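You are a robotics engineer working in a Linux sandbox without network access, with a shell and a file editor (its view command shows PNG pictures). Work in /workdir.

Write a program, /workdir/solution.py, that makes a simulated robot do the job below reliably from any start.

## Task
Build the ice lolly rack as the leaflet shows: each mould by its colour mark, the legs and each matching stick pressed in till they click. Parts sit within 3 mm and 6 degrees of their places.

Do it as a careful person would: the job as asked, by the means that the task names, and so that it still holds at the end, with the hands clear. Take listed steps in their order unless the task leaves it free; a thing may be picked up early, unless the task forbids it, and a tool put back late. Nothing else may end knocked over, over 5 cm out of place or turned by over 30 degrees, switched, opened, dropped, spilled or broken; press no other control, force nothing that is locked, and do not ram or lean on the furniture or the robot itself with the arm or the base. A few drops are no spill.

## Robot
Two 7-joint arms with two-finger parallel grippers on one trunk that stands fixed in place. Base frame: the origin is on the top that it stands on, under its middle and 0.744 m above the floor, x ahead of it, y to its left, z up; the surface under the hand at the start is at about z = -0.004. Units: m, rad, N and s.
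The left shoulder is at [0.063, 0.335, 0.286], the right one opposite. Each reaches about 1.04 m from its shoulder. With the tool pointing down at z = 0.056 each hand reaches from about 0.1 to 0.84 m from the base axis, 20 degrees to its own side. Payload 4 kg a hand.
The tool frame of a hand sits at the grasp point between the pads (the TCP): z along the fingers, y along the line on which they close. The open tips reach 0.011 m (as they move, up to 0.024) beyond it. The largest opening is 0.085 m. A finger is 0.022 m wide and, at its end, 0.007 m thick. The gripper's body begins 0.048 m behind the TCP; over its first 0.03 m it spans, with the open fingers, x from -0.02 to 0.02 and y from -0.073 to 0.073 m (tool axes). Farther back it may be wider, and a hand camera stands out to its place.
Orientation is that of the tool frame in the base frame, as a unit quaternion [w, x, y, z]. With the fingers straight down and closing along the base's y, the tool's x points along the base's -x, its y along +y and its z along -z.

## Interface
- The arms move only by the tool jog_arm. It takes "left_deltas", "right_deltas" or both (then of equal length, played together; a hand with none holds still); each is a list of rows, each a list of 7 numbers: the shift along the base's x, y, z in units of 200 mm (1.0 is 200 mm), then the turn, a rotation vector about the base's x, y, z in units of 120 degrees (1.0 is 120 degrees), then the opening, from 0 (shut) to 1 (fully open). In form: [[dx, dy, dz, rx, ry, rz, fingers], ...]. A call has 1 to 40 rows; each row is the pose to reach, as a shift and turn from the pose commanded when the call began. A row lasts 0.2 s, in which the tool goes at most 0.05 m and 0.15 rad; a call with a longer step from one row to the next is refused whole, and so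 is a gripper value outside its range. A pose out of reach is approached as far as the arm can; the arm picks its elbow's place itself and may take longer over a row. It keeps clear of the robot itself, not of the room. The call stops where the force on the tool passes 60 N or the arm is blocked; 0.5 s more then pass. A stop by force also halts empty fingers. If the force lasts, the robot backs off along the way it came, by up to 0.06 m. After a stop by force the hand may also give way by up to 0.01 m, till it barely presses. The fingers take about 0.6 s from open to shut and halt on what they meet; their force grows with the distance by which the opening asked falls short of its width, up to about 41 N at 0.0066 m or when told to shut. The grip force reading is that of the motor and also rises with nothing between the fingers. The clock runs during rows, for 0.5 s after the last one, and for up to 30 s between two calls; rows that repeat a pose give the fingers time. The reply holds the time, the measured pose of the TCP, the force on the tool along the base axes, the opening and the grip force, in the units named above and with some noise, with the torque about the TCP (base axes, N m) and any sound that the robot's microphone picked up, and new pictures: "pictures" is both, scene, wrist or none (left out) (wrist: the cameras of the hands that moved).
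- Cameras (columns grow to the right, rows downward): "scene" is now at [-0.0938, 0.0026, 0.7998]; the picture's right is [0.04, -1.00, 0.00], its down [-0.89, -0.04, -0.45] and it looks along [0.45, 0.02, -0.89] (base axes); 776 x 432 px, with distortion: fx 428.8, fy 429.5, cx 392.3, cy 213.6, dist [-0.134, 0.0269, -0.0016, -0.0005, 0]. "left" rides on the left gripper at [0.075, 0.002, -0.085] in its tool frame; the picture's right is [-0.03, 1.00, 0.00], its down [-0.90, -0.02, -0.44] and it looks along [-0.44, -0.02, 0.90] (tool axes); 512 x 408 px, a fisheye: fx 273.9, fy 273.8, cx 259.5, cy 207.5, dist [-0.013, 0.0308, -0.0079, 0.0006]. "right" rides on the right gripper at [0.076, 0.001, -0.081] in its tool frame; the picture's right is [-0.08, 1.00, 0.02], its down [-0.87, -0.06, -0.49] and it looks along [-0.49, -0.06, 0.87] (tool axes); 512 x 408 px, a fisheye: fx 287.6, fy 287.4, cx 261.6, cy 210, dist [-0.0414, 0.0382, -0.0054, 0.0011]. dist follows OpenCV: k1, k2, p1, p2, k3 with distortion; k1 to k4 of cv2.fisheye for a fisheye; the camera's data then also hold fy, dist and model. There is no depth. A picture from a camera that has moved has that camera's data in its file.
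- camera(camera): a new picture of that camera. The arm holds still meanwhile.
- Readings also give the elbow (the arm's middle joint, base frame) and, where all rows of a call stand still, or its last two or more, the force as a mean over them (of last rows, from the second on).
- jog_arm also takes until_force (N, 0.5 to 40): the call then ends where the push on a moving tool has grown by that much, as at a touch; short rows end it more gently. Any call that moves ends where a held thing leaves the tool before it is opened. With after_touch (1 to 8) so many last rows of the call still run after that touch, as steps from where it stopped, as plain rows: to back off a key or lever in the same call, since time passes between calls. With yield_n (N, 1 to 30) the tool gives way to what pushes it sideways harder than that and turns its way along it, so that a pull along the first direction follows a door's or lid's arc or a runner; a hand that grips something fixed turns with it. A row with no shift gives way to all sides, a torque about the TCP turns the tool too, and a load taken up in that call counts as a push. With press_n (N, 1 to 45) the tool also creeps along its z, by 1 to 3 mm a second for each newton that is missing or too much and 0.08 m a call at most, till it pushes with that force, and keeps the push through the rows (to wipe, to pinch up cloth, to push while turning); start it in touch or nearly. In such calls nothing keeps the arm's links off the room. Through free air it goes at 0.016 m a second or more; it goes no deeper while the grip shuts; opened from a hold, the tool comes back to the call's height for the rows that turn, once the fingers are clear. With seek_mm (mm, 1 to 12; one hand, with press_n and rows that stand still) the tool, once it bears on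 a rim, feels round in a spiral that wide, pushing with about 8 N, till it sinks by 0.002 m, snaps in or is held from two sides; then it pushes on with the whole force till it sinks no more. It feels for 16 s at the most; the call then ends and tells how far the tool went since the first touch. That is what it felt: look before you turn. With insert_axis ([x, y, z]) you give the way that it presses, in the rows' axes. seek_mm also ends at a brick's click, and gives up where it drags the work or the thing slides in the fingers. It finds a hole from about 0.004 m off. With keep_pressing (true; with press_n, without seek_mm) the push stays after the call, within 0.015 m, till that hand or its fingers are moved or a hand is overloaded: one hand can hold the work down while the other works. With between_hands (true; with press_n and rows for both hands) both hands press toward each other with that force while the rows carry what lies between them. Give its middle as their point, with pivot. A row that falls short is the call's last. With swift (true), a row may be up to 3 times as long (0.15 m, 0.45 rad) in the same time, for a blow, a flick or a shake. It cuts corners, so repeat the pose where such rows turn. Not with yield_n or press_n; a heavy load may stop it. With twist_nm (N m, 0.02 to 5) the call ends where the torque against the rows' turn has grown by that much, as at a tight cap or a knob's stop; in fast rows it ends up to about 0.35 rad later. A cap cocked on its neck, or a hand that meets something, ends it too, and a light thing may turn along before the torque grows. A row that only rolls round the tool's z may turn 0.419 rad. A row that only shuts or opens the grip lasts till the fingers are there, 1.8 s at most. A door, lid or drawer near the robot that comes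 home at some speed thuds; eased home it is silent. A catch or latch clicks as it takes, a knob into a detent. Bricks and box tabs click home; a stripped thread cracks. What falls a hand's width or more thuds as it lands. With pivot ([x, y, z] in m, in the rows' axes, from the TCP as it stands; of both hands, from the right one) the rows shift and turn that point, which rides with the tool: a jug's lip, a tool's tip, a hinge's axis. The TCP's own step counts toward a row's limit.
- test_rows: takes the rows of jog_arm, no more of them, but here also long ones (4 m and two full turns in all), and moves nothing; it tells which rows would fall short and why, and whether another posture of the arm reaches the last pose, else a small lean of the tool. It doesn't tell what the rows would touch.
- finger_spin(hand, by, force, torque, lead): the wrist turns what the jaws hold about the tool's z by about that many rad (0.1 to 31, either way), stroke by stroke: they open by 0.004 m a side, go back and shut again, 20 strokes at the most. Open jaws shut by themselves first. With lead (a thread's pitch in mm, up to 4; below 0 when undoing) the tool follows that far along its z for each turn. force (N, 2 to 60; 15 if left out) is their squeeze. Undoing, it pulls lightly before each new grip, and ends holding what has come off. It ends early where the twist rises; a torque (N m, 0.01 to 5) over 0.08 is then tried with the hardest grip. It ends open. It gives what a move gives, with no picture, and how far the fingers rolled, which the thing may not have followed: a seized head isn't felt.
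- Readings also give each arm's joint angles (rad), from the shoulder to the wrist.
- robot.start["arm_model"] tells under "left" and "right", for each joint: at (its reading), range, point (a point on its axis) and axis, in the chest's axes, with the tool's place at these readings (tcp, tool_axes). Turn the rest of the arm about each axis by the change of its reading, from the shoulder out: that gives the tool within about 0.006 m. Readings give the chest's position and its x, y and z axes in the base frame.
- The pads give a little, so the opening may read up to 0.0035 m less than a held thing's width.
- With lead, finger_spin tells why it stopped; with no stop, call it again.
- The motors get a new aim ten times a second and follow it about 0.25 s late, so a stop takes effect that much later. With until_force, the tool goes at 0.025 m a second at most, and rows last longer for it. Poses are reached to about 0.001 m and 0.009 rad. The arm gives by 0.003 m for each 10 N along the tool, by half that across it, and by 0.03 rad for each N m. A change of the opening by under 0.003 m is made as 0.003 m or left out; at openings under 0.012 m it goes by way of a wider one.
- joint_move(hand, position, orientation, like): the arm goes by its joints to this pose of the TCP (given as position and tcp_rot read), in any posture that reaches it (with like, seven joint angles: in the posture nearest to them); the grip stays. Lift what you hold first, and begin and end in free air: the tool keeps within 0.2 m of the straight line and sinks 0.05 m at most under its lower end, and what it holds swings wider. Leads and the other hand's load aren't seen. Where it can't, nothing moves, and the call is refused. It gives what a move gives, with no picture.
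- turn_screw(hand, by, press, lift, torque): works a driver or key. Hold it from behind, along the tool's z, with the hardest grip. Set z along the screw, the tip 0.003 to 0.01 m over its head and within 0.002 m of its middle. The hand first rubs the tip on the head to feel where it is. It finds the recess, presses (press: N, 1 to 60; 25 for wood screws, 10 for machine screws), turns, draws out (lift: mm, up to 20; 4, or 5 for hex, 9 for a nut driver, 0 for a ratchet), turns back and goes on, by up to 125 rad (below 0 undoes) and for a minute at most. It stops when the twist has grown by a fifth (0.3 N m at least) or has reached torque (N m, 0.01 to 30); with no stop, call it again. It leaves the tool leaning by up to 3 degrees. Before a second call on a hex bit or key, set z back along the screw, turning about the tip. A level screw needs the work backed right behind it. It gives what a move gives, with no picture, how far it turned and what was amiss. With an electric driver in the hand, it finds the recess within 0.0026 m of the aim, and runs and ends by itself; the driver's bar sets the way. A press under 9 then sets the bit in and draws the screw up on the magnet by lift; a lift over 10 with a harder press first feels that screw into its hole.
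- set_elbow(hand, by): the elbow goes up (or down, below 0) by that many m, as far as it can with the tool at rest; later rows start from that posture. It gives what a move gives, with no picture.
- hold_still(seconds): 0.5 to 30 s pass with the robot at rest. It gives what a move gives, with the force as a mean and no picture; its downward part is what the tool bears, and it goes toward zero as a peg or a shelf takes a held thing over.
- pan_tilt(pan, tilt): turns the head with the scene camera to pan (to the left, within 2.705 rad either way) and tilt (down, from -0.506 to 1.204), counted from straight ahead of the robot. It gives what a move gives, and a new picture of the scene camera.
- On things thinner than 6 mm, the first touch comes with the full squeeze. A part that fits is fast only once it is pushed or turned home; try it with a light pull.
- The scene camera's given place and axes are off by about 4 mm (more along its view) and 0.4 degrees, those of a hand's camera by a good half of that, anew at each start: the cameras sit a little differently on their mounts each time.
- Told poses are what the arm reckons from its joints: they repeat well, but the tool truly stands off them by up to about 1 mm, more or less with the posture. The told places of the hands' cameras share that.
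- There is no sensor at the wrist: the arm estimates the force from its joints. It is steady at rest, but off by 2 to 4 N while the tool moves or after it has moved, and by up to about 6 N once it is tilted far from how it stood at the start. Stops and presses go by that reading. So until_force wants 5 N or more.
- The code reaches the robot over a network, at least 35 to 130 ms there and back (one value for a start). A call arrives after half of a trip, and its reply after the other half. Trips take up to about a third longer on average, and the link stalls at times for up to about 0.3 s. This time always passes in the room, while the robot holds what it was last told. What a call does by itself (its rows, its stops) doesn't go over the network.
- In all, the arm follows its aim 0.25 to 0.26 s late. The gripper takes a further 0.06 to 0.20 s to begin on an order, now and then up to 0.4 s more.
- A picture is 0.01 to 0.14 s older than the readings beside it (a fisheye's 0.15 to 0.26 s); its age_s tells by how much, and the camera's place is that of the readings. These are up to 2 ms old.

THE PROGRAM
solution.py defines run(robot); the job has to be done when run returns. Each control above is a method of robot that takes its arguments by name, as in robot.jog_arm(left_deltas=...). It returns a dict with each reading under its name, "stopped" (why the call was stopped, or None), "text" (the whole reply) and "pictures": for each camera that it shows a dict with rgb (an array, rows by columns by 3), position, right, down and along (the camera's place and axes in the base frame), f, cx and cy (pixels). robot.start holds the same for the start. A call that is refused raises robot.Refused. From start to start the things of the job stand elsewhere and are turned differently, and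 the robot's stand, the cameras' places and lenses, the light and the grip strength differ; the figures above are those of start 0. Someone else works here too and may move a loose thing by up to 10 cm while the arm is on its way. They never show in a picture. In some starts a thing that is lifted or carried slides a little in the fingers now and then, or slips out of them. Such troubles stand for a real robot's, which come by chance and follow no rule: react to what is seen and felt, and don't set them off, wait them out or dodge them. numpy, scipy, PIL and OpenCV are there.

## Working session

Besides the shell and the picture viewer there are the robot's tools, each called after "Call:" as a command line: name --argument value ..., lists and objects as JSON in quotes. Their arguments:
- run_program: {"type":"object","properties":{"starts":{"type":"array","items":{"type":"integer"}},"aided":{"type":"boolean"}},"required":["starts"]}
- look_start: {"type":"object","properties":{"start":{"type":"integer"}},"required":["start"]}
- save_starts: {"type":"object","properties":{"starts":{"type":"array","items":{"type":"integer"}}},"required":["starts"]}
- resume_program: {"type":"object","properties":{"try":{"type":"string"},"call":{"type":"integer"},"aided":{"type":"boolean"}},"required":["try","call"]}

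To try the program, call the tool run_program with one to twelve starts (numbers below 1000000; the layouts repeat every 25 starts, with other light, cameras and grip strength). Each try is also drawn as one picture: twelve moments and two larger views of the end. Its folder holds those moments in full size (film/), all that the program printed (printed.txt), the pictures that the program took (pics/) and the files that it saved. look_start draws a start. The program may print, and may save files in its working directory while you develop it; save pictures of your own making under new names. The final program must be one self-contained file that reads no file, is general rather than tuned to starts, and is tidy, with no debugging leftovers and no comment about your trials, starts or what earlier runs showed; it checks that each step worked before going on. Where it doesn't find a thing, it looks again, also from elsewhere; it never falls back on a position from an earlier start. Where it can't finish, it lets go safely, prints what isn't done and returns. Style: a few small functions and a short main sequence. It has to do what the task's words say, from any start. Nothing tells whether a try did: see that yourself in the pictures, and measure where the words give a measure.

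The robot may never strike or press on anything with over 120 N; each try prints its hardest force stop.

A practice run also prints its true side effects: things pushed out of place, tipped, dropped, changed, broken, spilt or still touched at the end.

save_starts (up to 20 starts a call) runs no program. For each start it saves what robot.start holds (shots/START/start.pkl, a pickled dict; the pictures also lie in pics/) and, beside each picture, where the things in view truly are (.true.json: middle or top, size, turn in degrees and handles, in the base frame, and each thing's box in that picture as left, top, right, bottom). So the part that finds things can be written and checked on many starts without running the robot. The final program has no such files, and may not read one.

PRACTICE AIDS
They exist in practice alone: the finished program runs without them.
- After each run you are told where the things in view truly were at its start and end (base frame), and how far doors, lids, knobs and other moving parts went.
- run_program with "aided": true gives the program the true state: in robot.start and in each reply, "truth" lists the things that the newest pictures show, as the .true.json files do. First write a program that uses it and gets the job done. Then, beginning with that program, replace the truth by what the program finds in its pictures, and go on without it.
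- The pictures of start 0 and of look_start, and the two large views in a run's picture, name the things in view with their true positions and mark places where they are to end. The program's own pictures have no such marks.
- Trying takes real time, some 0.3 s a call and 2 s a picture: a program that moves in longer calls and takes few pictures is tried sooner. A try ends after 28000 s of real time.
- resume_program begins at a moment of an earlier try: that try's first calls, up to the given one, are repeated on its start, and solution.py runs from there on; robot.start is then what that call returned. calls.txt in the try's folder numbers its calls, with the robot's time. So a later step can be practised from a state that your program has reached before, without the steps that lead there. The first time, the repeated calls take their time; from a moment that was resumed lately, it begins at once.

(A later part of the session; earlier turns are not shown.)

```bash
cd /workdir && ls && cat build.sh && wc -l p?_*.py && cat p1_*.py p2_*.py
```

```text
__pycache__
_all.py
a.txt
b.txt
bak
basecases.pkl
body.py
both.sh
brief.py
build.sh
colstat.py
dd.py
debug.py
dev.py
dry.py
ds.py
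e1.py
e10.py
e2.py
e3.py
e4.py
e5.py
e6.py
e7.py
e8.py
e9.py
ed.py
fix_ba.pkl
geo.py
gp.py
lg.sh
montage.py
mot.py
mv.py
off.sh
p1_core.py
p2_search.py
p3_things.py
p4_hand.py
p5_scene.py
p6_grips.py
p7_job.py
pics
res.json
res.py
res.sh
rp.py
runs
shapes0.py
shots
show.py
sl.py
solution.py
st.py
start0
sv
sv.py
t1.py
t10.py
t11.py
t12.py
t13.py
t14.py
t15.py
t16.py
t17.py
t18.py
t19.py
t2.py
t20.py
t21.py
t22.py
t23.py
t23.txt
t24.py
t25.py
t26.py
t27.py
t28.py
t29.py
t3.py
t30.py
t31.py
t32.py
t33.py
t34.py
t35.py
t36.py
t37.py
t38.py
t39.py
t4.py
t40.py
t5.py
t6.py
t7.py
t8.py
t9.py
truth.py
v
x1.py
x2.py
xd.py
xp.py
cd /workdir
python - "$@" <<'P'
import glob,sys
src='\n\n'.join(open(f).read() for f in sorted(glob.glob('/workdir/p[0-9]_*.py')))
if len(sys.argv)>1: src+='\n\n'+''.join(open('/workdir/'+f+'.py').read() for f in sys.argv[1:])
open('/workdir/solution.py','w').write(src)
compile(src,'solution.py','exec')
P
  209 p1_core.py
  269 p2_search.py
  165 p3_things.py
  208 p4_hand.py
  245 p5_scene.py
  154 p6_grips.py
  313 p7_job.py
 1563 total
"""Builds the ice lolly rack in the leaflet's order: legs, plate, moulds, sticks.

Things are found in the hand cameras' pictures by matching their shapes. A part that
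stands is taken from above by the hand that suits it best. A part that lies is pinched
by the left hand, turned upright and passed to the right one.
"""
from contextlib import suppress
from dataclasses import dataclass, field, replace
from functools import cached_property, lru_cache, partial
from itertools import product

import cv2
import numpy as np
from numpy.linalg import inv, norm
from scipy.spatial import ConvexHull
from scipy.spatial.transform import Rotation

MM = 0.001
HUES = {"teal": 178, "blue": 223, "purple": 273, "pink": 342,
        "red": 2, "orange": 23, "yellow": 46, "green": 112}
HOLES = {colour: (52 * (k % 4) - 78, 36 if k < 4 else -36) for k, colour in enumerate(HUES)}
SOCKETS = (-114, 114)


class Failed(Exception):
    """A step did not work."""


# ---------------------------------------------------------------- poses

def pose(at=(0, 0, 0), turn=(0, 0, 0)):
    frame = np.eye(4)
    frame[:3, :3] = cv2.Rodrigues(np.array(turn, float))[0]
    frame[:3, 3] = at
    return frame


def level(at, yaw):
    return pose(at, (0, 0, yaw))


def downward(at, yaw):
    """A tool that points down, with its camera toward the yaw."""
    return level(at, yaw) @ pose(turn=(np.pi, 0, 0))


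def raised(frame, by):
    return pose((0, 0, by)) @ frame


def moved_to(frame, at):
    return pose(at - frame[:3, 3]) @ frame


def apply(frame, points):
    return np.asarray(points, float) @ frame[:3, :3].T + frame[:3, 3]


def unit(vectors):
    return vectors / (norm(vectors, axis=-1, keepdims=True) + 1e-12)


def wrap(angle, period=2 * np.pi):
    return (angle + period / 2) % period - period / 2


def bearing(vector):
    return np.arctan2(vector[1], vector[0])


def tilt_of(frame):
    return np.arccos(np.clip(frame[2, 2], -1, 1))


def change(start, end):
    """The shift and the turn that lead from one pose to the other."""
    return end[:3, 3] - start[:3, 3], Rotation.from_matrix(end[:3, :3] @ start[:3, :3].T).as_rotvec()


def between(start, end, share):
    shift, turn = change(start, end)
    return moved_to(pose(turn=turn * share) @ start, start[:3, 3] + shift * share)


def apart(one, other):
    return norm(one[:3, 3] - other[:3, 3])


def around(at, reach):
    return [(middle - reach, middle + reach) for middle in at[:2]]


# ---------------------------------------------------------------- shapes, given in mm

def ring(length, width, z, at=(0, 0), radius=0):
    """Corners of a level, rounded rectangle, counter-clockwise."""
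    corners = []
    for quarter, (sx, sy) in enumerate(((1, 1), (-1, 1), (-1, -1), (1, -1))):
        for angle in (quarter + np.linspace(0, 1, 4 if radius else 1)) * np.pi / 2:
            corners.append((at[0] + sx * (length / 2 - radius) + radius * np.cos(angle),
                            at[1] + sy * (width / 2 - radius) + radius * np.sin(angle), z))
    return np.array(corners)


def oval(length, width, *heights):
    """Corners of a level, squarish ellipse at each of the heights."""
    angles = np.linspace(0, 2 * np.pi, 20, endpoint=False)
    circle = np.column_stack([np.cos(angles), np.sin(angles)])
    corners = circle / norm(circle, 3, axis=1, keepdims=True) * (length / 2, width / 2)
    return np.array([(x, y, z) for z in heights for x, y in corners])


def box(length, width, bottom, top, at=(0, 0)):
    return np.vstack([ring(length, width, z, at) for z in (bottom, top)])


def edge_samples(start, end, face, other_face, outward):
    """Rows of: a point on the edge, its direction, the two faces' normals, the way out."""
    count = int(np.ceil(norm(end - start) / (3 * MM)))
    direction = unit(end - start)
    return [(start + (end - start) * (k + 0.5) / count, direction, face, other_face, outward) for k in range(count)]


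class Solid:
    """A convex body."""

    def __init__(self, corners):
        self.hull = ConvexHull(corners)
        planes = np.unique(self.hull.equations.round(6), axis=0)
        self.normals, self.offsets = planes[:, :3], planes[:, 3:]

    def distance(self, points):
        return (self.normals @ points.T + self.offsets).max(0)

    def hit(self, eye, rays, grown=0.0):
        """How far each ray goes till it enters the body; inf if it misses."""
        slope = self.normals @ rays.T + 1e-12
        reach = (grown - self.offsets - self.normals @ eye[:, None]) / slope
        enter = np.where(slope < 0, reach, 0).max(0)
        return np.where((0 < enter) & (enter < np.where(slope > 0, reach, np.inf).min(0)), enter, np.inf)

    def edges(self):
        hull, rows = self.hull, []
        for face, neighbours in enumerate(hull.neighbors):
            for corner, other in enumerate(neighbours):
                a, b = hull.equations[[face, other], :3]
                if face < other and a @ b < 0.999:
                    rows += edge_samples(*hull.points[np.delete(hull.simplices[face], corner)], a, b, unit(a + b))
        return rows


class Shape:
    """Convex bodies, and the rims of bright level faces (holes run clockwise).

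    Of angular bodies, the edges within the outline show as well.
    """

    def __init__(self, scale, bodies=(), rims=(), angular=False):
        self.solids, self.angular = [Solid(corners * scale * MM) for corners in bodies], angular
        up = np.array([0, 0, 1.0])
        groups = [[row for rim in rims for a, b in zip(rim, np.roll(rim, -1, 0))
                   for row in edge_samples(a * scale * MM, b * scale * MM, up, -up, unit(np.cross(b - a, up)))]]
        groups += [solid.edges() for solid in self.solids]
        self.samples = np.array(sum(groups, []))
        self.owner = np.repeat(np.arange(len(groups)) - 1, [len(group) for group in groups])
        self.radius = norm(self.samples[:, 0], axis=1).max()

    @cached_property
    def points(self):
        return np.vstack([self.samples[::3, 0]] + [solid.hull.points for solid in self.solids])

    def distance(self, points):
        return np.min([solid.distance(points) for solid in self.solids], axis=0)

    def gap(self, other, frame):
        """The distance to another shape at that pose in this one's frame; below 0 if they overlap."""
        return min(self.distance(apply(frame, other.points)).min(), other.distance(apply(inv(frame), self.points)).min())

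    def outline(self, eye):
        """Points, directions and ways out of the outline seen from the eye."""
        sight = self.samples[:, 0] - eye
        faces = ((self.samples[:, 2:4] * sight[:, None]).sum(2) < 0).sum(1)
        shown = (faces > 0) if self.angular else (faces == 1)
        samples, owner, sight = self.samples[shown], self.owner[shown], sight[shown]
        limit = np.where((owner < 0) | self.angular, norm(sight, axis=1) + np.where(owner < 0, -MM, MM), 1e3)
        free = np.ones(len(samples), bool)
        for k, solid in enumerate(self.solids):
            free &= (owner == k) | (solid.hit(eye, unit(sight)) > limit)
        return samples[free, 0], samples[free, 1], samples[free, 4]


def tip_reach(opening):
    """How far the finger tips reach beyond the TCP at an opening."""
    return np.sqrt(0.05715 ** 2 - (opening / 2 - 0.005) ** 2) - 0.0325


@lru_cache(maxsize=None)
def gripper_in_mm(opening):
    half, tip = opening / 2, tip_reach(opening * MM) / MM
    finger = [(22, half, half + 7, tip - 37, tip), (18, half + 7, half + 14, tip - 40, tip - 5),
              (40, half + 1, half + 32, tip - 60, tip - 38), (40, 10, 62 + half / 6, -95, tip - 55)]
    fingers = [box(length, outer - inner, back, front, (0, side * (inner + outer) / 2))
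               for length, inner, outer, back, front in finger for side in (1, -1)]
    palm, camera = box(72, 88, -140, -63), box(34, 32, -118, -80, (86, 0))
    return Shape(1, fingers + [palm, camera, box(125, 92, -185, -140, (17, 0)), oval(100, 100, -350, -185)])


def gripper(opening):
    return gripper_in_mm(round(opening / MM))
# ---------------------------------------------------------------- pictures

def sample(image, pixels):
    return cv2.remap(image, pixels.astype(np.float32), None, cv2.INTER_LINEAR)


def make_channel(rgb, name):
    """A picture of how much each pixel looks like what the name says."""
    if name in ("white", "shiny"):
        return rgb.min(2)
    if name == "dark":
        return -rgb.max(2)
    if name == "relief":
        light = np.log(rgb.min(2) + 0.15)
        return np.clip(4 * (cv2.GaussianBlur(light, (0, 0), 0.8) - cv2.GaussianBlur(light, (0, 0), 4)), -0.5, 0.5)
    hue, saturation, value = cv2.split(cv2.cvtColor(cv2.GaussianBlur(rgb, (0, 0), 0.7), cv2.COLOR_RGB2HSV))
    purity = saturation * value / (value + 0.1)
    if name in ("plain", "blank"):      # what is blank is plain and light
        rough = np.maximum(np.tanh(np.hypot(*np.gradient(np.log(value + 0.15))) / 0.05), purity > 0.3)
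        return -np.maximum(rough, np.clip(3.5 - 5 * value, 0, name == "blank"))
    off = np.abs(wrap(hue - HUES[name], 360))
    rival = np.min([np.abs(wrap(hue - HUES[other], 360)) for other in HUES if other != name], axis=0)
    return purity * np.clip((rival - off) / 8 + 0.75, 0, 1) * np.clip((35 - off) / 10, 0, 1)


class View:
    """A fisheye picture, its camera's pose and how far each ray is free of known things."""

    COARSE = 4

    def __init__(self, picture, tool, opening):
        self.tool, self.opening, self.channels = tool, opening, {}
        axes = Rotation.from_matrix(np.column_stack([picture[way] for way in ("right", "down", "along")]))
        self.frame = self.told = pose(picture["position"], axes.as_rotvec())
        self.focal = np.array([picture["f"], picture["fy"]])
        self.centre = np.array([picture["cx"], picture["cy"]])
        self.lens = np.append(np.asarray(picture["dist"])[3::-1], 1)
        rgb = picture["rgb"].astype(np.float32)
        lit = rgb[::4, ::4].reshape(-1, 3)
        lit = lit[lit.mean(1) >= np.median(lit.mean(1))] + 1e-3
        self.rgb = (rgb / np.median(lit / lit.mean(1, keepdims=True), axis=0) / np.median(lit)).astype(np.float32)
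        rows, columns = np.mgrid[:rgb.shape[0]:self.COARSE, :rgb.shape[1]:self.COARSE]
        self.rays = self.directions(np.dstack([columns, rows]) + (self.COARSE - 1) / 2)
        self.hide_behind([])

    def channel(self, name):
        if name not in self.channels:
            self.channels[name] = make_channel(self.rgb, name).astype(np.float32)
        return self.channels[name]

    def directions(self, pixels):
        flat = (pixels - self.centre) / self.focal
        angle = radius = norm(flat, axis=-1, keepdims=True)
        for _ in range(6):
            angle = radius / np.polyval(self.lens, angle ** 2)
        return np.concatenate([unit(flat) * np.sin(angle), np.cos(angle)], -1)

    def project(self, points):
        local = (points - self.frame[:3, 3]) @ self.frame[:3, :3]
        radius = np.hypot(local[..., :1], local[..., 1:2]) + 1e-12
        angle = np.arctan2(radius, local[..., 2:])
        return self.centre + self.focal * local[..., :2] * (angle * np.polyval(self.lens, angle ** 2) / radius)

    def depth(self, shape, frame, grown=0.0):
        """How far each ray goes till it meets a shape; inf where it misses."""
        local = inv(frame) @ self.frame
        eye, rays = local[:3, 3], self.rays @ local[:3, :3].T
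        near = eye @ eye - (rays @ eye) ** 2 < (shape.radius + 5 * MM) ** 2
        depth = np.full(near.shape, np.inf, np.float32)
        for solid in shape.solids:
            depth[near] = np.minimum(depth[near], solid.hit(eye, rays[near], grown))
        return depth

    def hide_behind(self, bodies):
        self.free = np.where(self.rays[..., 2] > 0.55, 10, 0).astype(np.float32)
        self.free[[0, -1]] = self.free[:, [0, -1]] = 0
        for shape, frame in bodies:
            self.free = np.minimum(self.free, self.depth(shape, frame, 3 * MM) + 5 * MM)

    def sees(self, points, pixels):
        column, row = np.moveaxis(np.clip(pixels / self.COARSE, 0, np.array(self.free.shape[::-1]) - 1), -1, 0)
        return norm(points - self.frame[:3, 3], axis=-1) < self.free[row.astype(int), column.astype(int)]


# ---------------------------------------------------------------- matching shapes

@dataclass
class Look:
    """How a thing shows in pictures, and the ways in which it may rest."""

    shape: Shape
    rests: list
    channel: str = "white"      # in which its outline shows
    cue: str = "relief"         # in which it is searched for
    step: float = 2 * MM        # of the search
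    period: float = np.pi       # of its turns about the vertical
    tilt: float = 0.0           # how far it may lean from a rest
    guesses: int = 12           # how many of the search's finds are matched closely
    enough: float = 0.45        # the support from which it counts as found
    probes: list = None         # points where the cue is high, and low
    marks: dict = field(default_factory=dict)
    twins: list = field(default_factory=list)   # turns after which it looks much the same

    def __post_init__(self):
        if self.probes is None:
            samples = self.shape.samples[np.linspace(0, len(self.shape.samples) - 1, 80).astype(int)]
            self.probes = [samples[:, 0] + by * samples[:, 4] for by in (-2 * MM, 1.5 * self.step)]


@dataclass
class Match:
    """A pose, and how well the views bear it out."""

    frame: np.ndarray
    share: float = 0    # of the outline's points that lie on edges
    hits: int = 0       # their number
    seen: int = 0       # the most points in sight in one view

    @property
    def support(self):
        return self.share * self.seen / (self.seen + 10)


def match_edges(shape, frame, view, channel, reach):
    """For each outline point in sight: its place, its pull on the picture, the gap to the nearest edge."""
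    points, along, out = shape.outline(apply(inv(frame), view.frame[:3, 3]))
    points = apply(frame, points)
    pixels = view.project(points)
    seen = view.sees(points, pixels)
    if not seen.any():
        return np.zeros((0, 3)), np.zeros((0, 3)), np.zeros(0)
    points, pixels = points[seen], pixels[seen]
    slopes = (view.project(points[:, None] + 1e-5 * np.eye(3)) - pixels[:, None]) / 1e-5
    along, out = (np.einsum("ni,nij->nj", way[seen] @ frame[:3, :3].T, slopes) for way in (along, out))
    normal = unit(along[:, ::-1] * (1, -1))
    normal *= np.where((normal * out).sum(1) < 0, -1, 1)[:, None]
    steps = np.arange(-reach - 3, reach + 3.1, 0.5)
    profile = sample(view.channel(channel), pixels[:, None] + steps[:, None] * normal[:, None])
    fall = cv2.GaussianBlur(profile[:, :-2] - profile[:, 2:], (5, 1), 1.0)
    inside, outside = profile[:, :-12], profile[:, 12:]
    drop = inside - outside
    if channel == "shiny":      # in glare, either side may be the brighter one
        fall, drop = np.abs(fall), np.abs(drop)
    valid = drop > (np.maximum(0.12, outside / 2) if channel in HUES else 0.06)
    score = fall[:, 5:-5] * valid * np.exp(-(steps[6:-6] / reach) ** 2)
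    best, each = score.argmax(1) + 5, np.arange(len(points))
    before, peak, after = (fall[each, best + k] for k in (-1, 0, 1))
    gap = steps[best + 1] + np.clip(0.25 * (after - before) / np.maximum(2 * peak - before - after, 1e-6), -1, 1)
    return points, np.einsum("nij,nj->ni", slopes, normal), np.where(score.max(1) > 0.01, gap, 1e3)


def fit(shape, frame, views, channel, slack, reaches=(8, 6, 4, 3, 2, 2), axes=np.eye(3)):
    """Moves a shape onto its edges in the views.

    slack: how far it may shift along the axes, turn about them, and grow.
    """
    slack, moved = np.append(slack, 0.3), np.zeros(8)
    for reach in reaches:
        edges = [match_edges(shape, frame, view, channel, reach) for view in views]
        points, pull, gap = map(np.concatenate, zip(*edges))
        if len(gap) < 10:
            return Match(frame)
        arm = points - frame[:3, 3]
        slopes = np.column_stack([pull @ axes, np.cross(arm, pull) @ axes, (arm * pull).sum(1), np.ones(len(gap))])
        slopes, step = slopes * slack, np.zeros(8)
        for width in (1.5 * reach, reach, 0.75 * reach):
            weighted = slopes.T * np.clip(1 - ((gap - slopes @ step) / width) ** 2, 0, 1) ** 2 / reach
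            step = np.linalg.solve(weighted @ slopes + np.eye(8), weighted @ gap - moved)
        moved[:7] += step[:7]
        shift, turn, (growth, _) = np.split(step * slack, (3, 6))
        frame = moved_to(pose(turn=axes @ turn) @ frame @ np.diag([1 + growth] * 3 + [1]), frame[:3, 3] + axes @ shift)
    on_edge = np.abs(gap - slopes @ step) < np.maximum(1.2, 0.8 * MM * norm(pull, axis=1))
    share = on_edge.mean() * (min(1, blank_share(shape, frame, views) / 0.7) if channel == "shiny" and shape.solids else 1)
    return Match(frame, share, on_edge.sum(), max(len(edge[0]) for edge in edges))


class Evidence:
    """What the views show of a channel on a grid over an area, layer by layer."""

    def __init__(self, views, channel, area, step, border):
        self.views, self.channel, self.step, self.layers = views, channel, step, {}
        self.border = int(border / step) + 2
        self.xs, self.ys = (np.arange(low - self.border * step, high + (self.border + 1) * step, step)
                            for low, high in area)

    def layer(self, number):
        if number not in self.layers:
            points = np.stack(np.broadcast_arrays(self.xs[:, None], self.ys, self.step * number), -1)
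            total, count = 0, 0.5
            for view in self.views:
                pixels = view.project(points)
                weight = view.sees(points, pixels) * (0.35 / norm(points - view.frame[:3, 3], axis=-1)) ** 2
                total, count = total + weight * sample(view.channel(self.channel), pixels), count + weight
            self.layers[number] = (total / count).astype(np.float32)
        return self.layers[number]

    def mean_at(self, points):
        """The mean over the points, for each shift of them to a place in the area."""
        rows, columns = len(self.xs) - 2 * self.border, len(self.ys) - 2 * self.border
        total = np.zeros((rows, columns), np.float32)
        for row, column, layer in np.rint(points / self.step + (self.border, self.border, 0)).astype(int):
            total += self.layer(layer)[row:row + rows, column:column + columns]
        return total / len(points)

    def peaks(self, inside, outside, rest, yaws, count):
        """The shifts and turns of a resting shape at which its inside stands out most, with their scores."""
        best = turns = -1.0
        for yaw in yaws:
            frame = level((0, 0, 0), yaw) @ rest
            score = self.mean_at(apply(frame, inside)) - self.mean_at(apply(frame, outside))
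            best, turns = np.maximum(score, best), np.where(score > best, yaw, turns)
        for _ in range(count):
            row, column = np.unravel_index(best.argmax(), best.shape)
            at = self.xs[row + self.border], self.ys[column + self.border], 0
            yield best[row, column], level(at, turns[row, column]) @ rest
            cv2.circle(best, (int(column), int(row)), int(0.02 / self.step), -1, -1)


def marks_seen(marks, frame, views):
    """How clearly the views show the colour marks of a thing at that pose."""
    total = 0
    for view, (colour, at) in product(views, marks.items()):
        point = apply(frame, [[at]])
        pixel = view.project(point)
        total += (view.sees(point, pixel) * sample(view.channel(colour), pixel)).item()
    return total


def colour_covered(look, frame, views):
    """By how many patches of the views a shape at that pose covers more of its colour than of others."""
    total = 0
    for view in views:
        shade = cv2.resize(view.channel(look.channel), view.free.shape[::-1])
        total += (np.minimum(shade[view.depth(look.shape, frame) < view.free] / 0.15, 2) - 1).sum()
    return total


def blank_share(shape, frame, views):
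    """The share of a shape's image that is blank in the views; what is hidden of it counts a little against that."""
    blank = total = 1e-6
    for view in views:
        depth = view.depth(shape, frame, -MM)
        shade = cv2.resize(view.channel("blank"), depth.shape[::-1])
        blank += (shade[depth < view.free] > -0.45).sum()
        total += 0.75 * (depth < view.free).sum() + 0.25 * np.isfinite(depth).sum()
    return blank / total


def recognise(look, views, area, table, vacant=lambda frame: True):
    """The best match of a look at a vacant place in the area; what has fallen is also tried in its twin poses."""
    def best_of(guesses):
        slack = (0.01, 0.01, 0.003, look.tilt, look.tilt, 0.2, 0)
        matches = [(score, fit(look.shape, frame, views, look.channel, slack)) for score, frame in guesses]
        if look.cue in HUES:
            matches = [(colour_covered(look, match.frame, views), match) for _, match in matches]
        elif look.channel == "shiny":
            matches = [(match.hits, match) for _, match in matches]
        return max(matches, key=lambda pair: (vacant(pair[1].frame), pair[0] * pair[1].support ** 2))[1]

    radius = norm(np.vstack(look.probes), axis=1).max()
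    evidence = Evidence(views, look.cue, area, look.step, radius)
    yaws = np.arange(-look.period / 2, look.period / 2, 2 * look.step / radius)
    count = max(4, look.guesses // len(look.rests))
    peaks = [peak for rest in look.rests for peak in evidence.peaks(*look.probes, raised(rest, table), yaws, count)]
    best = best_of(sorted(peaks, key=lambda peak: (vacant(peak[1]), peak[0]))[-look.guesses:])
    if look.twins and (tilt_of(best.frame) > 0.6 or look.cue not in HUES):
        best = best_of((1, best.frame @ twin) for twin in look.twins)
    best.frame = max(best.frame, best.frame @ level((0, 0, 0), np.pi), key=lambda frame: marks_seen(look.marks, frame, views))
    return best
```

```bash
cd /workdir && cat p3_*.py p4_*.py
```

```text
# ---------------------------------------------------------------- the things of the set

TUMBLED = [pose((0, 0, z), (tilt, 0, 0)) @ level((0, 0, 0), roll) for z, tilt, roll in
           product(np.arange(0.02, 0.18, 0.01), np.linspace(0, np.pi, 11), np.arange(4) * np.pi / 4)]


@dataclass(eq=False)
class Thing:
    """Something on the table: its bulk, how it looks, and where it is."""

    name: str
    bulk: Shape
    look: Look = None           # as it is laid out
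    fallen: tuple = ()          # after a fall
    close: Look = None          # from close above, if that tells more
    frame: np.ndarray = None
    built: bool = False         # whether it is a piece of the rack by now

    @property
    def corners(self):
        return apply(self.frame, self.bulk.points)

    @cached_property
    def centre(self):
        return (self.bulk.points.min(0) + self.bulk.points.max(0)) / 2

    @property
    def stands(self):
        return tilt_of(self.frame) < 0.6

    def gap(self, shape, frame):
        return self.bulk.gap(shape, inv(self.frame) @ frame)


@dataclass(eq=False)
class Part(Thing):
    """A thing that is to be built in."""

    anchor: Thing = None        # what it is built onto
    seat: np.ndarray = None     # its place in the anchor's frame
    entry: float = 0.0          # how far over its seat it is clear of the rack
    tips: float = 0.0           # the finger tips' height on it when it is held from above
    width: float = 0.0          # between the pads then
    passing: tuple = (0, 0)     # the stretch of it where a pinch leaves room for the other hand
    brim: float = 0.0           # the thickness of one that stands up when it lies
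    turns: tuple = (0, np.pi)   # the ways round in which it fits
    clicks: bool = False
    tried: list = field(default_factory=list)   # the tool's poses in which it was grasped
    offers: int = 0             # how often it was brought to its place

    @property
    def place(self):
        return (self.anchor.frame if self.anchor.built else self.anchor.place) @ self.seat

    @property
    def wedged(self):
        """Whether it sits so far in that a pull would bring its anchor along."""
        shift = change(self.place, self.frame)[0]
        return self.clicks and self.stands and norm(shift[:2]) < 3 * MM and shift[2] < self.entry / 2


def make_leaflet():
    slope = pose(turn=(0, -np.pi / 3, 0))
    board = ring(297, 420, 0, (148.5, 0))
    wedge = np.vstack([board, apply(inv(slope), ring(150, 420, 0, (75, 0)))])
    look = Look(Shape(1, rims=[board]), [slope], step=4 * MM, period=1.0, guesses=40, enough=0.4)
    return Thing("leaflet", Shape(1, [wedge]), look)


def make_base(scale):
    sockets = [(x, 0) for x in SOCKETS]
    rims = [ring(18.3, 102.6, 0, at) for at in sockets] + [ring(6.6, 90.8, 0, at)[::-1] for at in sockets]
    bodies = [box(18.3, 102.6, -14, 0, at) for at in sockets] + [box(256, 140, -20, -14)]
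    look = Look(Shape(scale, rims=rims + [ring(256, 140, -14, radius=6)]), [pose((0, 0, 20 * scale * MM))], "shiny", enough=0.5)
    return Thing("base", Shape(scale, bodies), look, built=True)


def make_site(scale, base):
    """The space that the finished rack takes."""
    return Part("site", Shape(scale, [box(256, 148, -20, 85), box(190, 128, 85, 141)]), anchor=base, seat=pose())


def make_stand(scale):
    """The tray with the bridge that holds the sticks; the bridge is plain but for its edge and its eight slots."""
    mm = scale * MM
    slots = list(product((-90, -30, 30, 90), (-39, 39), [0]))
    plain = list(product((-114, -60, 0, 60, 114), range(-64, 65, 16), [0]))
    edge = list(product(range(-110, 111, 20), (-72, 72), [0])) + list(product((-122, 122), range(-60, 61, 20), [0]))
    bridge = [box(244, 144, -5, 0)] + [box(5, 144, -64, 0, (x, 0)) for x in (-119.5, 119.5)]
    rim = [box(4, 322, -70, -59, (x, -77)) for x in (-134, 134)] + [box(272, 4, -70, -59, (0, y)) for y in (-236, 82)]
    tray = np.vstack([ring(272, 322, z, (0, -77), 12) for z in (-70, -59)])
    look = Look(Shape(scale, bridge + [tray], [ring(6, 16, 0, at) for at in slots]), [level((0, 0, 70 * mm), -np.pi / 2)],
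                "dark", "plain", guesses=1, enough=0.25, probes=[np.array(plain) * mm, np.array(5 * slots + edge) * mm])
    return Thing("stick stand", Shape(scale, bridge + rim), look)


def fallen_leg(scale, bulk, standing):
    """A leg that lies or leans shows by its blank face; one that has landed on an edge, by the edge on top."""
    def rests(turns, heights):
        leans = [pose(turn=(tilt, 0, 0)) @ pose(turn=(0, roll, 0)) for tilt, roll in turns]
        return [raised(lean, z * MM - apply(lean, bulk.points)[:, 2].min()) for z, lean in product(heights, leans)]

    def points(*grids):
        return np.array([point for grid in grids for point in product(*grid)]) * scale * MM

    across, up, middle = range(-40, 41, 10), range(-80, 0, 9), pose((0, 0, -43.5 * scale * MM))
    face, rim = points((across[::2], [0], up[::2])), points(((-45, 45), [0], up), (across, [0], (-87, 0)))
    turns = [(0.3, 0), (0.6, 0), (0.95, 0), (1.3, 0), (1.3, np.pi / 4), (np.pi / 2, 0)]
    lying = Look(bulk, rests(turns, (2, 7, 20)), "shiny", "blank", 3 * MM, 2 * np.pi, 0.1, 60, 0.5, [face, rim],
                 twins=[middle @ pose(turn=(0, roll, 0)) @ inv(middle) for roll in np.arange(4) * np.pi / 2])
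    on_edge = replace(lying, rests=rests(product([0], (0, 0.1, 0.2, 0.3)), (0, 4, 8, 12)), cue="relief", step=2 * MM, tilt=0.05)
    strip = [points((across, (-1, 1), [0])), points((across, (-7, 7), [0]))]
    return lying, replace(on_edge, probes=strip), replace(on_edge, probes=standing.probes)


def make_leg(scale, base, socket):
    mm = scale * MM
    tops = [ring(length, 6, z, (x, 0)) for length, z, x in
            ((7, 0, -41.5), (12, 12, -30), (44, 0, 0), (12, 12, 30), (7, 0, 41.5))]
    bulk = Shape(scale, [box(90, 6, -87, 0)] + [box(16, 6, 0, 12, (x, 0)) for x in (-30, 30)], angular=True)
    standing = Look(Shape(scale, rims=tops), [pose((0, 0, z * mm)) for z in (88, 92)])
    return Part("leg", bulk, standing, fallen_leg(scale, bulk, standing), anchor=base, seat=level((socket * mm, 0, 73 * mm), np.pi / 2),
                entry=14 * mm, tips=-28 * MM, width=6 * mm, passing=(0.01, 0.018), clicks=True)


def make_plate(scale, base):
    """It goes on with the teal row at the back, as on the leaflet."""
    mm = scale * MM
    holes = [ring(27, 49, 0, at, 9) for at in HOLES.values()]
    marks = {colour: ring(32, 8, 0, (x, np.sign(y) * 68)) for colour, (x, y) in HOLES.items()}
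    slots = [ring(7, 17, 0, at) for at in product(SOCKETS, (-30, 30))]
    look = Look(Shape(scale, rims=[rim[::-1] for rim in [*holes, *marks.values(), *slots]]),
                [pose((0, 0, z * mm)) for z in (8, 16, 24)], step=3 * MM, tilt=0.1,
                marks={colour: corners.mean(0) * mm for colour, corners in marks.items()})
    fallen = replace(look, rests=[rest for rest in TUMBLED if tilt_of(rest) < 0.7 and rest[2, 3] < 0.125], period=2 * np.pi)
    return Part("plate", Shape(scale, [box(252, 148, -4, 0), box(40, 6, 0, 22)]), look, (fallen,), anchor=base,
                seat=level((0, 0, 77 * mm), 0 if base.frame[0, 1] > 0 else np.pi),
                entry=12 * mm, tips=3.5 * MM, width=6 * mm, turns=(0,))


def colour_looks(shape, colour, rests, tilt):
    twins = [pose(turn=(0, flip + swing, 0)) @ pose(turn=(nod, 0, 0))
             for flip, swing, nod in product((0, np.pi), (0, -0.3, 0.3), (0, -0.3, 0.3))]
    look = Look(shape, rests, colour, colour, 5 * MM, 2 * np.pi, tilt, enough=0.22, twins=twins)
    return look, (replace(look, rests=TUMBLED, tilt=0.1, guesses=30),)


def make_mould(scale, plate, colour):
    mm = scale * MM
    taper = np.vstack([oval(48, 26, -21), oval(37, 18, -100)])
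    shape = Shape(scale, [oval(48, 26, -18, 0), oval(54, 32, -21, -18), taper])
    rests = [pose((0, 0, 103 * mm)), pose((0, 0, 20 * mm), (1.48, 0, 0)), pose((0, 0, 31 * mm), (0, 1.47, 0))]
    mouth = Look(Shape(scale, rims=[oval(43.7, 21.3, 0)]), rests[:1], "dark")
    return Part(colour + " mould", shape, *colour_looks(shape, colour, rests, 0.003), mouth, anchor=plate,
                seat=level(np.append(HOLES[colour], 21) * mm, np.pi / 2), entry=79 * mm, tips=-14 * mm, width=26 * mm,
                passing=(-90 * mm, -50 * mm))


def make_stick(scale, mould, colour):
    mm = scale * MM
    blade = np.vstack([box(14, 3, -59, -5), ring(6, 3, -64)])
    shape = Shape(scale, [oval(22, 10.4, 3, 43), oval(56, 32, 0, 3), oval(43, 22, -5, 0), blade])
    rests = [pose((0, 0, z * mm), (tilt, 0, 0)) for z, tilt in ((75, 0), (18, 1.34), (18, 1.85))]
    return Part(colour + " stick", shape, *colour_looks(shape, colour, rests, 0.03), anchor=mould, seat=pose(),
                entry=65 * mm, tips=11 * mm, width=10.4 * mm, passing=(-56 * mm, -24 * mm), brim=8 * mm, clicks=True)
# ---------------------------------------------------------------- the arms

OPEN = 0.085
PLAY = 10 * MM          # by which the fingers open wider than what they take
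HIGH = 0.30             # the TCP's height when it passes over everything
LINKS = (0.421, 0.314)  # the upper arm and the forearm
WRIST = 0.31            # behind the TCP
CAMERA = (0.07, 0, -0.1)
REACH = (0.25, 0.72)    # of the wrist from the shoulder
COLUMN = 0.15           # how near wrist and camera may come to the post of an arm
TOO_HARD = 12           # the strain of a pose, or cost of a grip, that is not tried


class Hand:
    """One arm: its readings, its moves, its camera and what it holds."""

    def __init__(self, robot, name):
        self.robot, self.name, self.reply = robot, name, robot.start
        self.side = 1 if name == "left" else -1
        self.shoulder = np.add(robot.start["chest position"], robot.start["arm_model"][name]["point"][1])
        self.aim, self.jaws = self.tool, OPEN
        self.camera_error = np.zeros(3)
        self.part = self.hold = self.purpose = None
        self.clicked = False

    @property
    def tool(self):
        quaternion = np.roll(self.reply[self.name + "_tcp_rot"], -1)
        return pose(self.reply[self.name + "_position"], Rotation.from_quat(quaternion).as_rotvec())

    @property
    def opening(self):
        return self.reply[self.name + "_opening"]

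    @property
    def joints(self):
        return self.reply[self.name + "_joint angles"]

    def wrist(self, tool):
        return apply(tool, (0, 0, -WRIST)) - self.shoulder

    def posture(self, tool):
        """The tool's lean from the vertical, and its twist from the camera facing away from the shoulder."""
        axis = np.array([tool[1, 2], -tool[0, 2], 0])
        lean = unit(axis) * np.arctan2(norm(axis), -tool[2, 2])
        return lean, wrap(bearing((pose(turn=-lean) @ tool)[:, 0]) - bearing(tool[:3, 3] - self.shoulder))

    def upright_joints(self, tool):
        """The joint angles for a pose, with the whole arm in one upright plane."""
        (upper, lower), wrist = LINKS, self.wrist(tool)
        bend = np.arccos(np.clip((wrist @ wrist - upper ** 2 - lower ** 2) / (2 * upper * lower), -1, 1))
        stoop = np.arccos(unit(wrist)[2]) - np.arctan2(lower * np.sin(bend), upper + lower * np.cos(bend))
        nod = np.pi - np.arctan2(tool[:2, 2] @ unit(wrist[:2]), -tool[2, 2]) - stoop - bend
        return np.array([-self.side * bearing(wrist), stoop, 0, bend, 0, nod, -self.side * self.posture(tool)[1]])

    def strain(self, tool, rise=0.0):
        """How awkward a pose, and the way up from it, is for the arm; it grows steeply out of reach."""
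        near, far = norm(self.wrist(tool)), norm(self.wrist(raised(tool, rise)))
        nod, twist = np.abs(self.upright_joints(raised(tool, rise))[5:])
        x, y, _ = apply(tool, ((0, 0, -WRIST), CAMERA)).T
        posts = np.hypot(x - self.shoulder[0], np.abs(y) - abs(self.shoulder[1])).min()
        beyond = max(0, COLUMN - posts, REACH[0] - near, far - REACH[1], (twist - 2.8) / 5, (nod - 2.02) / 5)
        wound = max(0, twist - 2.2) * (1 if self.name == "left" else 4)
        return 0.1 * twist + wound + 40 * max(0, far + 0.04 - REACH[1]) + 2000 * beyond

    def arrived(self, goal):
        """Takes in the readings after a move; tells whether it reached the goal."""
        shift, turn = change(self.tool, goal)
        reached = not self.reply["stopped"] and norm(shift) < 2.5 * MM and norm(turn) < 0.03
        self.aim = between(goal, self.tool, 0.3 if reached else 1)
        self.clicked |= any(sound in str(self.reply.get("heard")) for sound in ("snap", "click"))
        if self.part:
            self.part.frame = self.tool @ self.hold
            if self.opening < 1.5 * MM:
                part, self.part = self.part, None
                raise Failed(f"the {part.name} slipped out of the fingers")
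        return reached

    def play(self, frames, **options):
        """Plays one row for each pose; tells whether the last one was reached."""
        changes = [change(self.aim, frame) for frame in frames]
        rows = [np.hstack([shift / 0.2, turn / np.radians(120), self.jaws / OPEN]).tolist() for shift, turn in changes]
        self.reply = self.robot.jog_arm(**{self.name + "_deltas": rows}, **options)
        return self.arrived(frames[-1])

    def swing(self, tool):
        """Goes by the joints, with the whole arm in one upright plane; tells whether it could."""
        quaternion = np.roll(Rotation.from_matrix(tool[:3, :3]).as_quat(), 1)
        try:
            self.reply = self.robot.joint_move(hand=self.name, position=tool[:3, 3].tolist(),
                                               orientation=quaternion.tolist(), like=self.upright_joints(tool).tolist())
        except self.robot.Refused:
            return False
        return self.arrived(tool)

    def tip(self, goal):
        """Tips the tool far up or down, by the joints where it can, so that the wrist does not flip."""
        for tool in [between(self.aim, goal, share) for share in (0.25, 0.5, 0.75, 1)]:
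            if not self.swing(tool):
                self.go(tool)

    def unwind(self):
        """Brings the arm, however it stands, into an upright plane, with the wrist clear of its stops."""
        at, twist = self.aim[:3, 3], np.clip(-self.side * self.joints[6], -2, 2)
        self.swing(downward(at, bearing(at - self.shoulder) + twist))

    def lift_elbow(self):
        """Brings the elbow back up if it has swung out to a side; the right one has a wall beside it."""
        elbow, wrist = self.reply[self.name + "_elbow"] - self.shoulder, self.wrist(self.tool)
        leftward = norm(elbow[:2]) * np.sin(bearing(elbow) - bearing(wrist))
        if abs(self.joints[2]) > 1.2 or abs(leftward) > 0.06 or (self.name == "right" and leftward < -0.025):
            if self.aim[2, 3] < HIGH - 0.01 or not self.swing(self.aim):
                self.reply = self.robot.set_elbow(hand=self.name, by=0.1)

    def follow(self, goals, stride=0.045, **options):
        """Goes straight from goal to goal; tells whether it got to the end."""
        frames = []
        for start, goal in zip([self.aim] + goals, goals):
            shift, turn = change(start, goal)
            count = int(max(norm(shift) / stride, norm(turn) / 0.14)) + 1
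            frames += [between(start, goal, (k + 1) / count) for k in range(count)]
        return all(self.play([*stretch, stretch[-1]], **options) for stretch in np.array_split(frames, len(frames) // 39 + 1))

    def go(self, *goals):
        """Moves through free air."""
        if self.follow(list(goals)):
            return
        if self.reply["stopped"] or apart(self.tool, goals[-1]) > 0.02 or not self.follow([goals[-1]]):
            raise Failed(f"the {self.name} arm did not get where it should")

    def feel(self, goal, slowly=0.018):
        """Goes on, the last of the way slowly, till the goal or a touch that is felt twice; gives the way that is left."""
        for _ in range(2):
            way = apart(self.aim, goal)
            near = way < slowly + 3 * MM or self.follow([between(goal, self.aim, slowly / way)], 5 * MM, until_force=8)
            if near and self.follow([goal], max(MM, slowly / 35), until_force=6):
                break
        return apart(self.tool, goal)

    def rub(self, goal):
        """Aims at a pose while the tool bears on something; gives how far it stays above it."""
        self.play([between(self.aim, goal, 0.5), goal, goal])
        self.aim = goal
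        return self.tool[2, 3] - goal[2, 3]

    def overhead(self, tool, height):
        """The pose at that height, or as high as the arm reaches there."""
        wrist = self.wrist(tool)
        headroom = np.sqrt(max(0, REACH[1] ** 2 - wrist[:2] @ wrist[:2])) - wrist[2]
        return raised(tool, min(height - tool[2, 3], max(headroom, 0)))

    def rise(self):
        if self.aim[2, 3] < HIGH - 0.01:
            self.go(self.overhead(self.aim, HIGH))

    def travel(self, goal, height=HIGH):
        """Up, across and down; it bends round the arm's own column and unwinds the wrist."""
        if norm(self.wrist(goal)) > REACH[1] + 6 * MM:
            raise Failed(f"the {self.name} arm does not reach that far")
        start, end = self.aim[:3, 3] - self.shoulder, goal[:3, 3] - self.shoulder
        (lean, twist), (end_lean, end_twist) = self.posture(self.aim), self.posture(goal)
        joint = -self.side * self.joints[6]
        yaw, end_yaw = bearing(start) + joint + wrap(twist - joint), bearing(end) + end_twist
        length = norm((end - start)[:2])
        count = int(max(length / 0.036, (norm(end_lean - lean) + abs(end_yaw - yaw)) / 0.135)) + 1
        path = []
        for share in np.linspace(0, 1, count + 1):
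            at = (start + (end - start) * share)[:2]
            berth = min(0.3, norm(start[:2]) + share * length / 2, norm(end[:2]) + (1 - share) * length / 2)
            at = np.append(self.shoulder[:2] + unit(at) * max(norm(at), berth), 0)
            frame = pose(at, lean + (end_lean - lean) * share) @ downward((0, 0, 0), yaw + (end_yaw - yaw) * share)
            path.append(self.overhead(frame, np.interp(share, (0, 1), np.maximum(height, (self.aim[2, 3], goal[2, 3])))))
        for stretch in np.array_split(path, len(path) // 13 + 1):
            self.go(*stretch)
            self.lift_elbow()
        self.go(goal)

    def set_jaws(self, opening):
        self.jaws = min(opening, OPEN)
        self.play([self.aim] * 3)

    def press(self, force, **options):
        self.play([self.aim] * 10, press_n=force, insert_axis=[0, 0, -1], **options)

    def release(self):
        self.part = None
        self.set_jaws(self.opening + PLAY)
        self.go(self.overhead(self.aim, self.aim[2, 3] + 0.06))

    def look(self):
        self.play([self.aim], pictures="wrist")
        return self.corrected(View(self.reply["pictures"][self.name], self.tool, self.opening))

    def corrected(self, view):
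        view.frame = pose(-view.tool[:3, :3] @ self.camera_error) @ view.told
        return view

    def calibrate(self, views):
        """Finds how the camera sits on its bracket from where it sees the open fingers' pads."""
        pads = Shape(1, rims=[ring(25, 37, z, (1, -9.7), 4) for z in (-42.6, 42.6)])
        for view in views:
            view.frame = inv(view.tool) @ view.told
            view.hide_behind([])
        match = fit(pads, pose(turn=(np.pi / 2, 0, 0)), views, "dark", (0.004, 0.004, 0.004, 0, 0, 0, 0),
                    (14, 10, 8, 6, 4, 3, 2, 2))
        self.camera_error = match.frame[:3, 3]
        for view in views:
            self.corrected(view)
```

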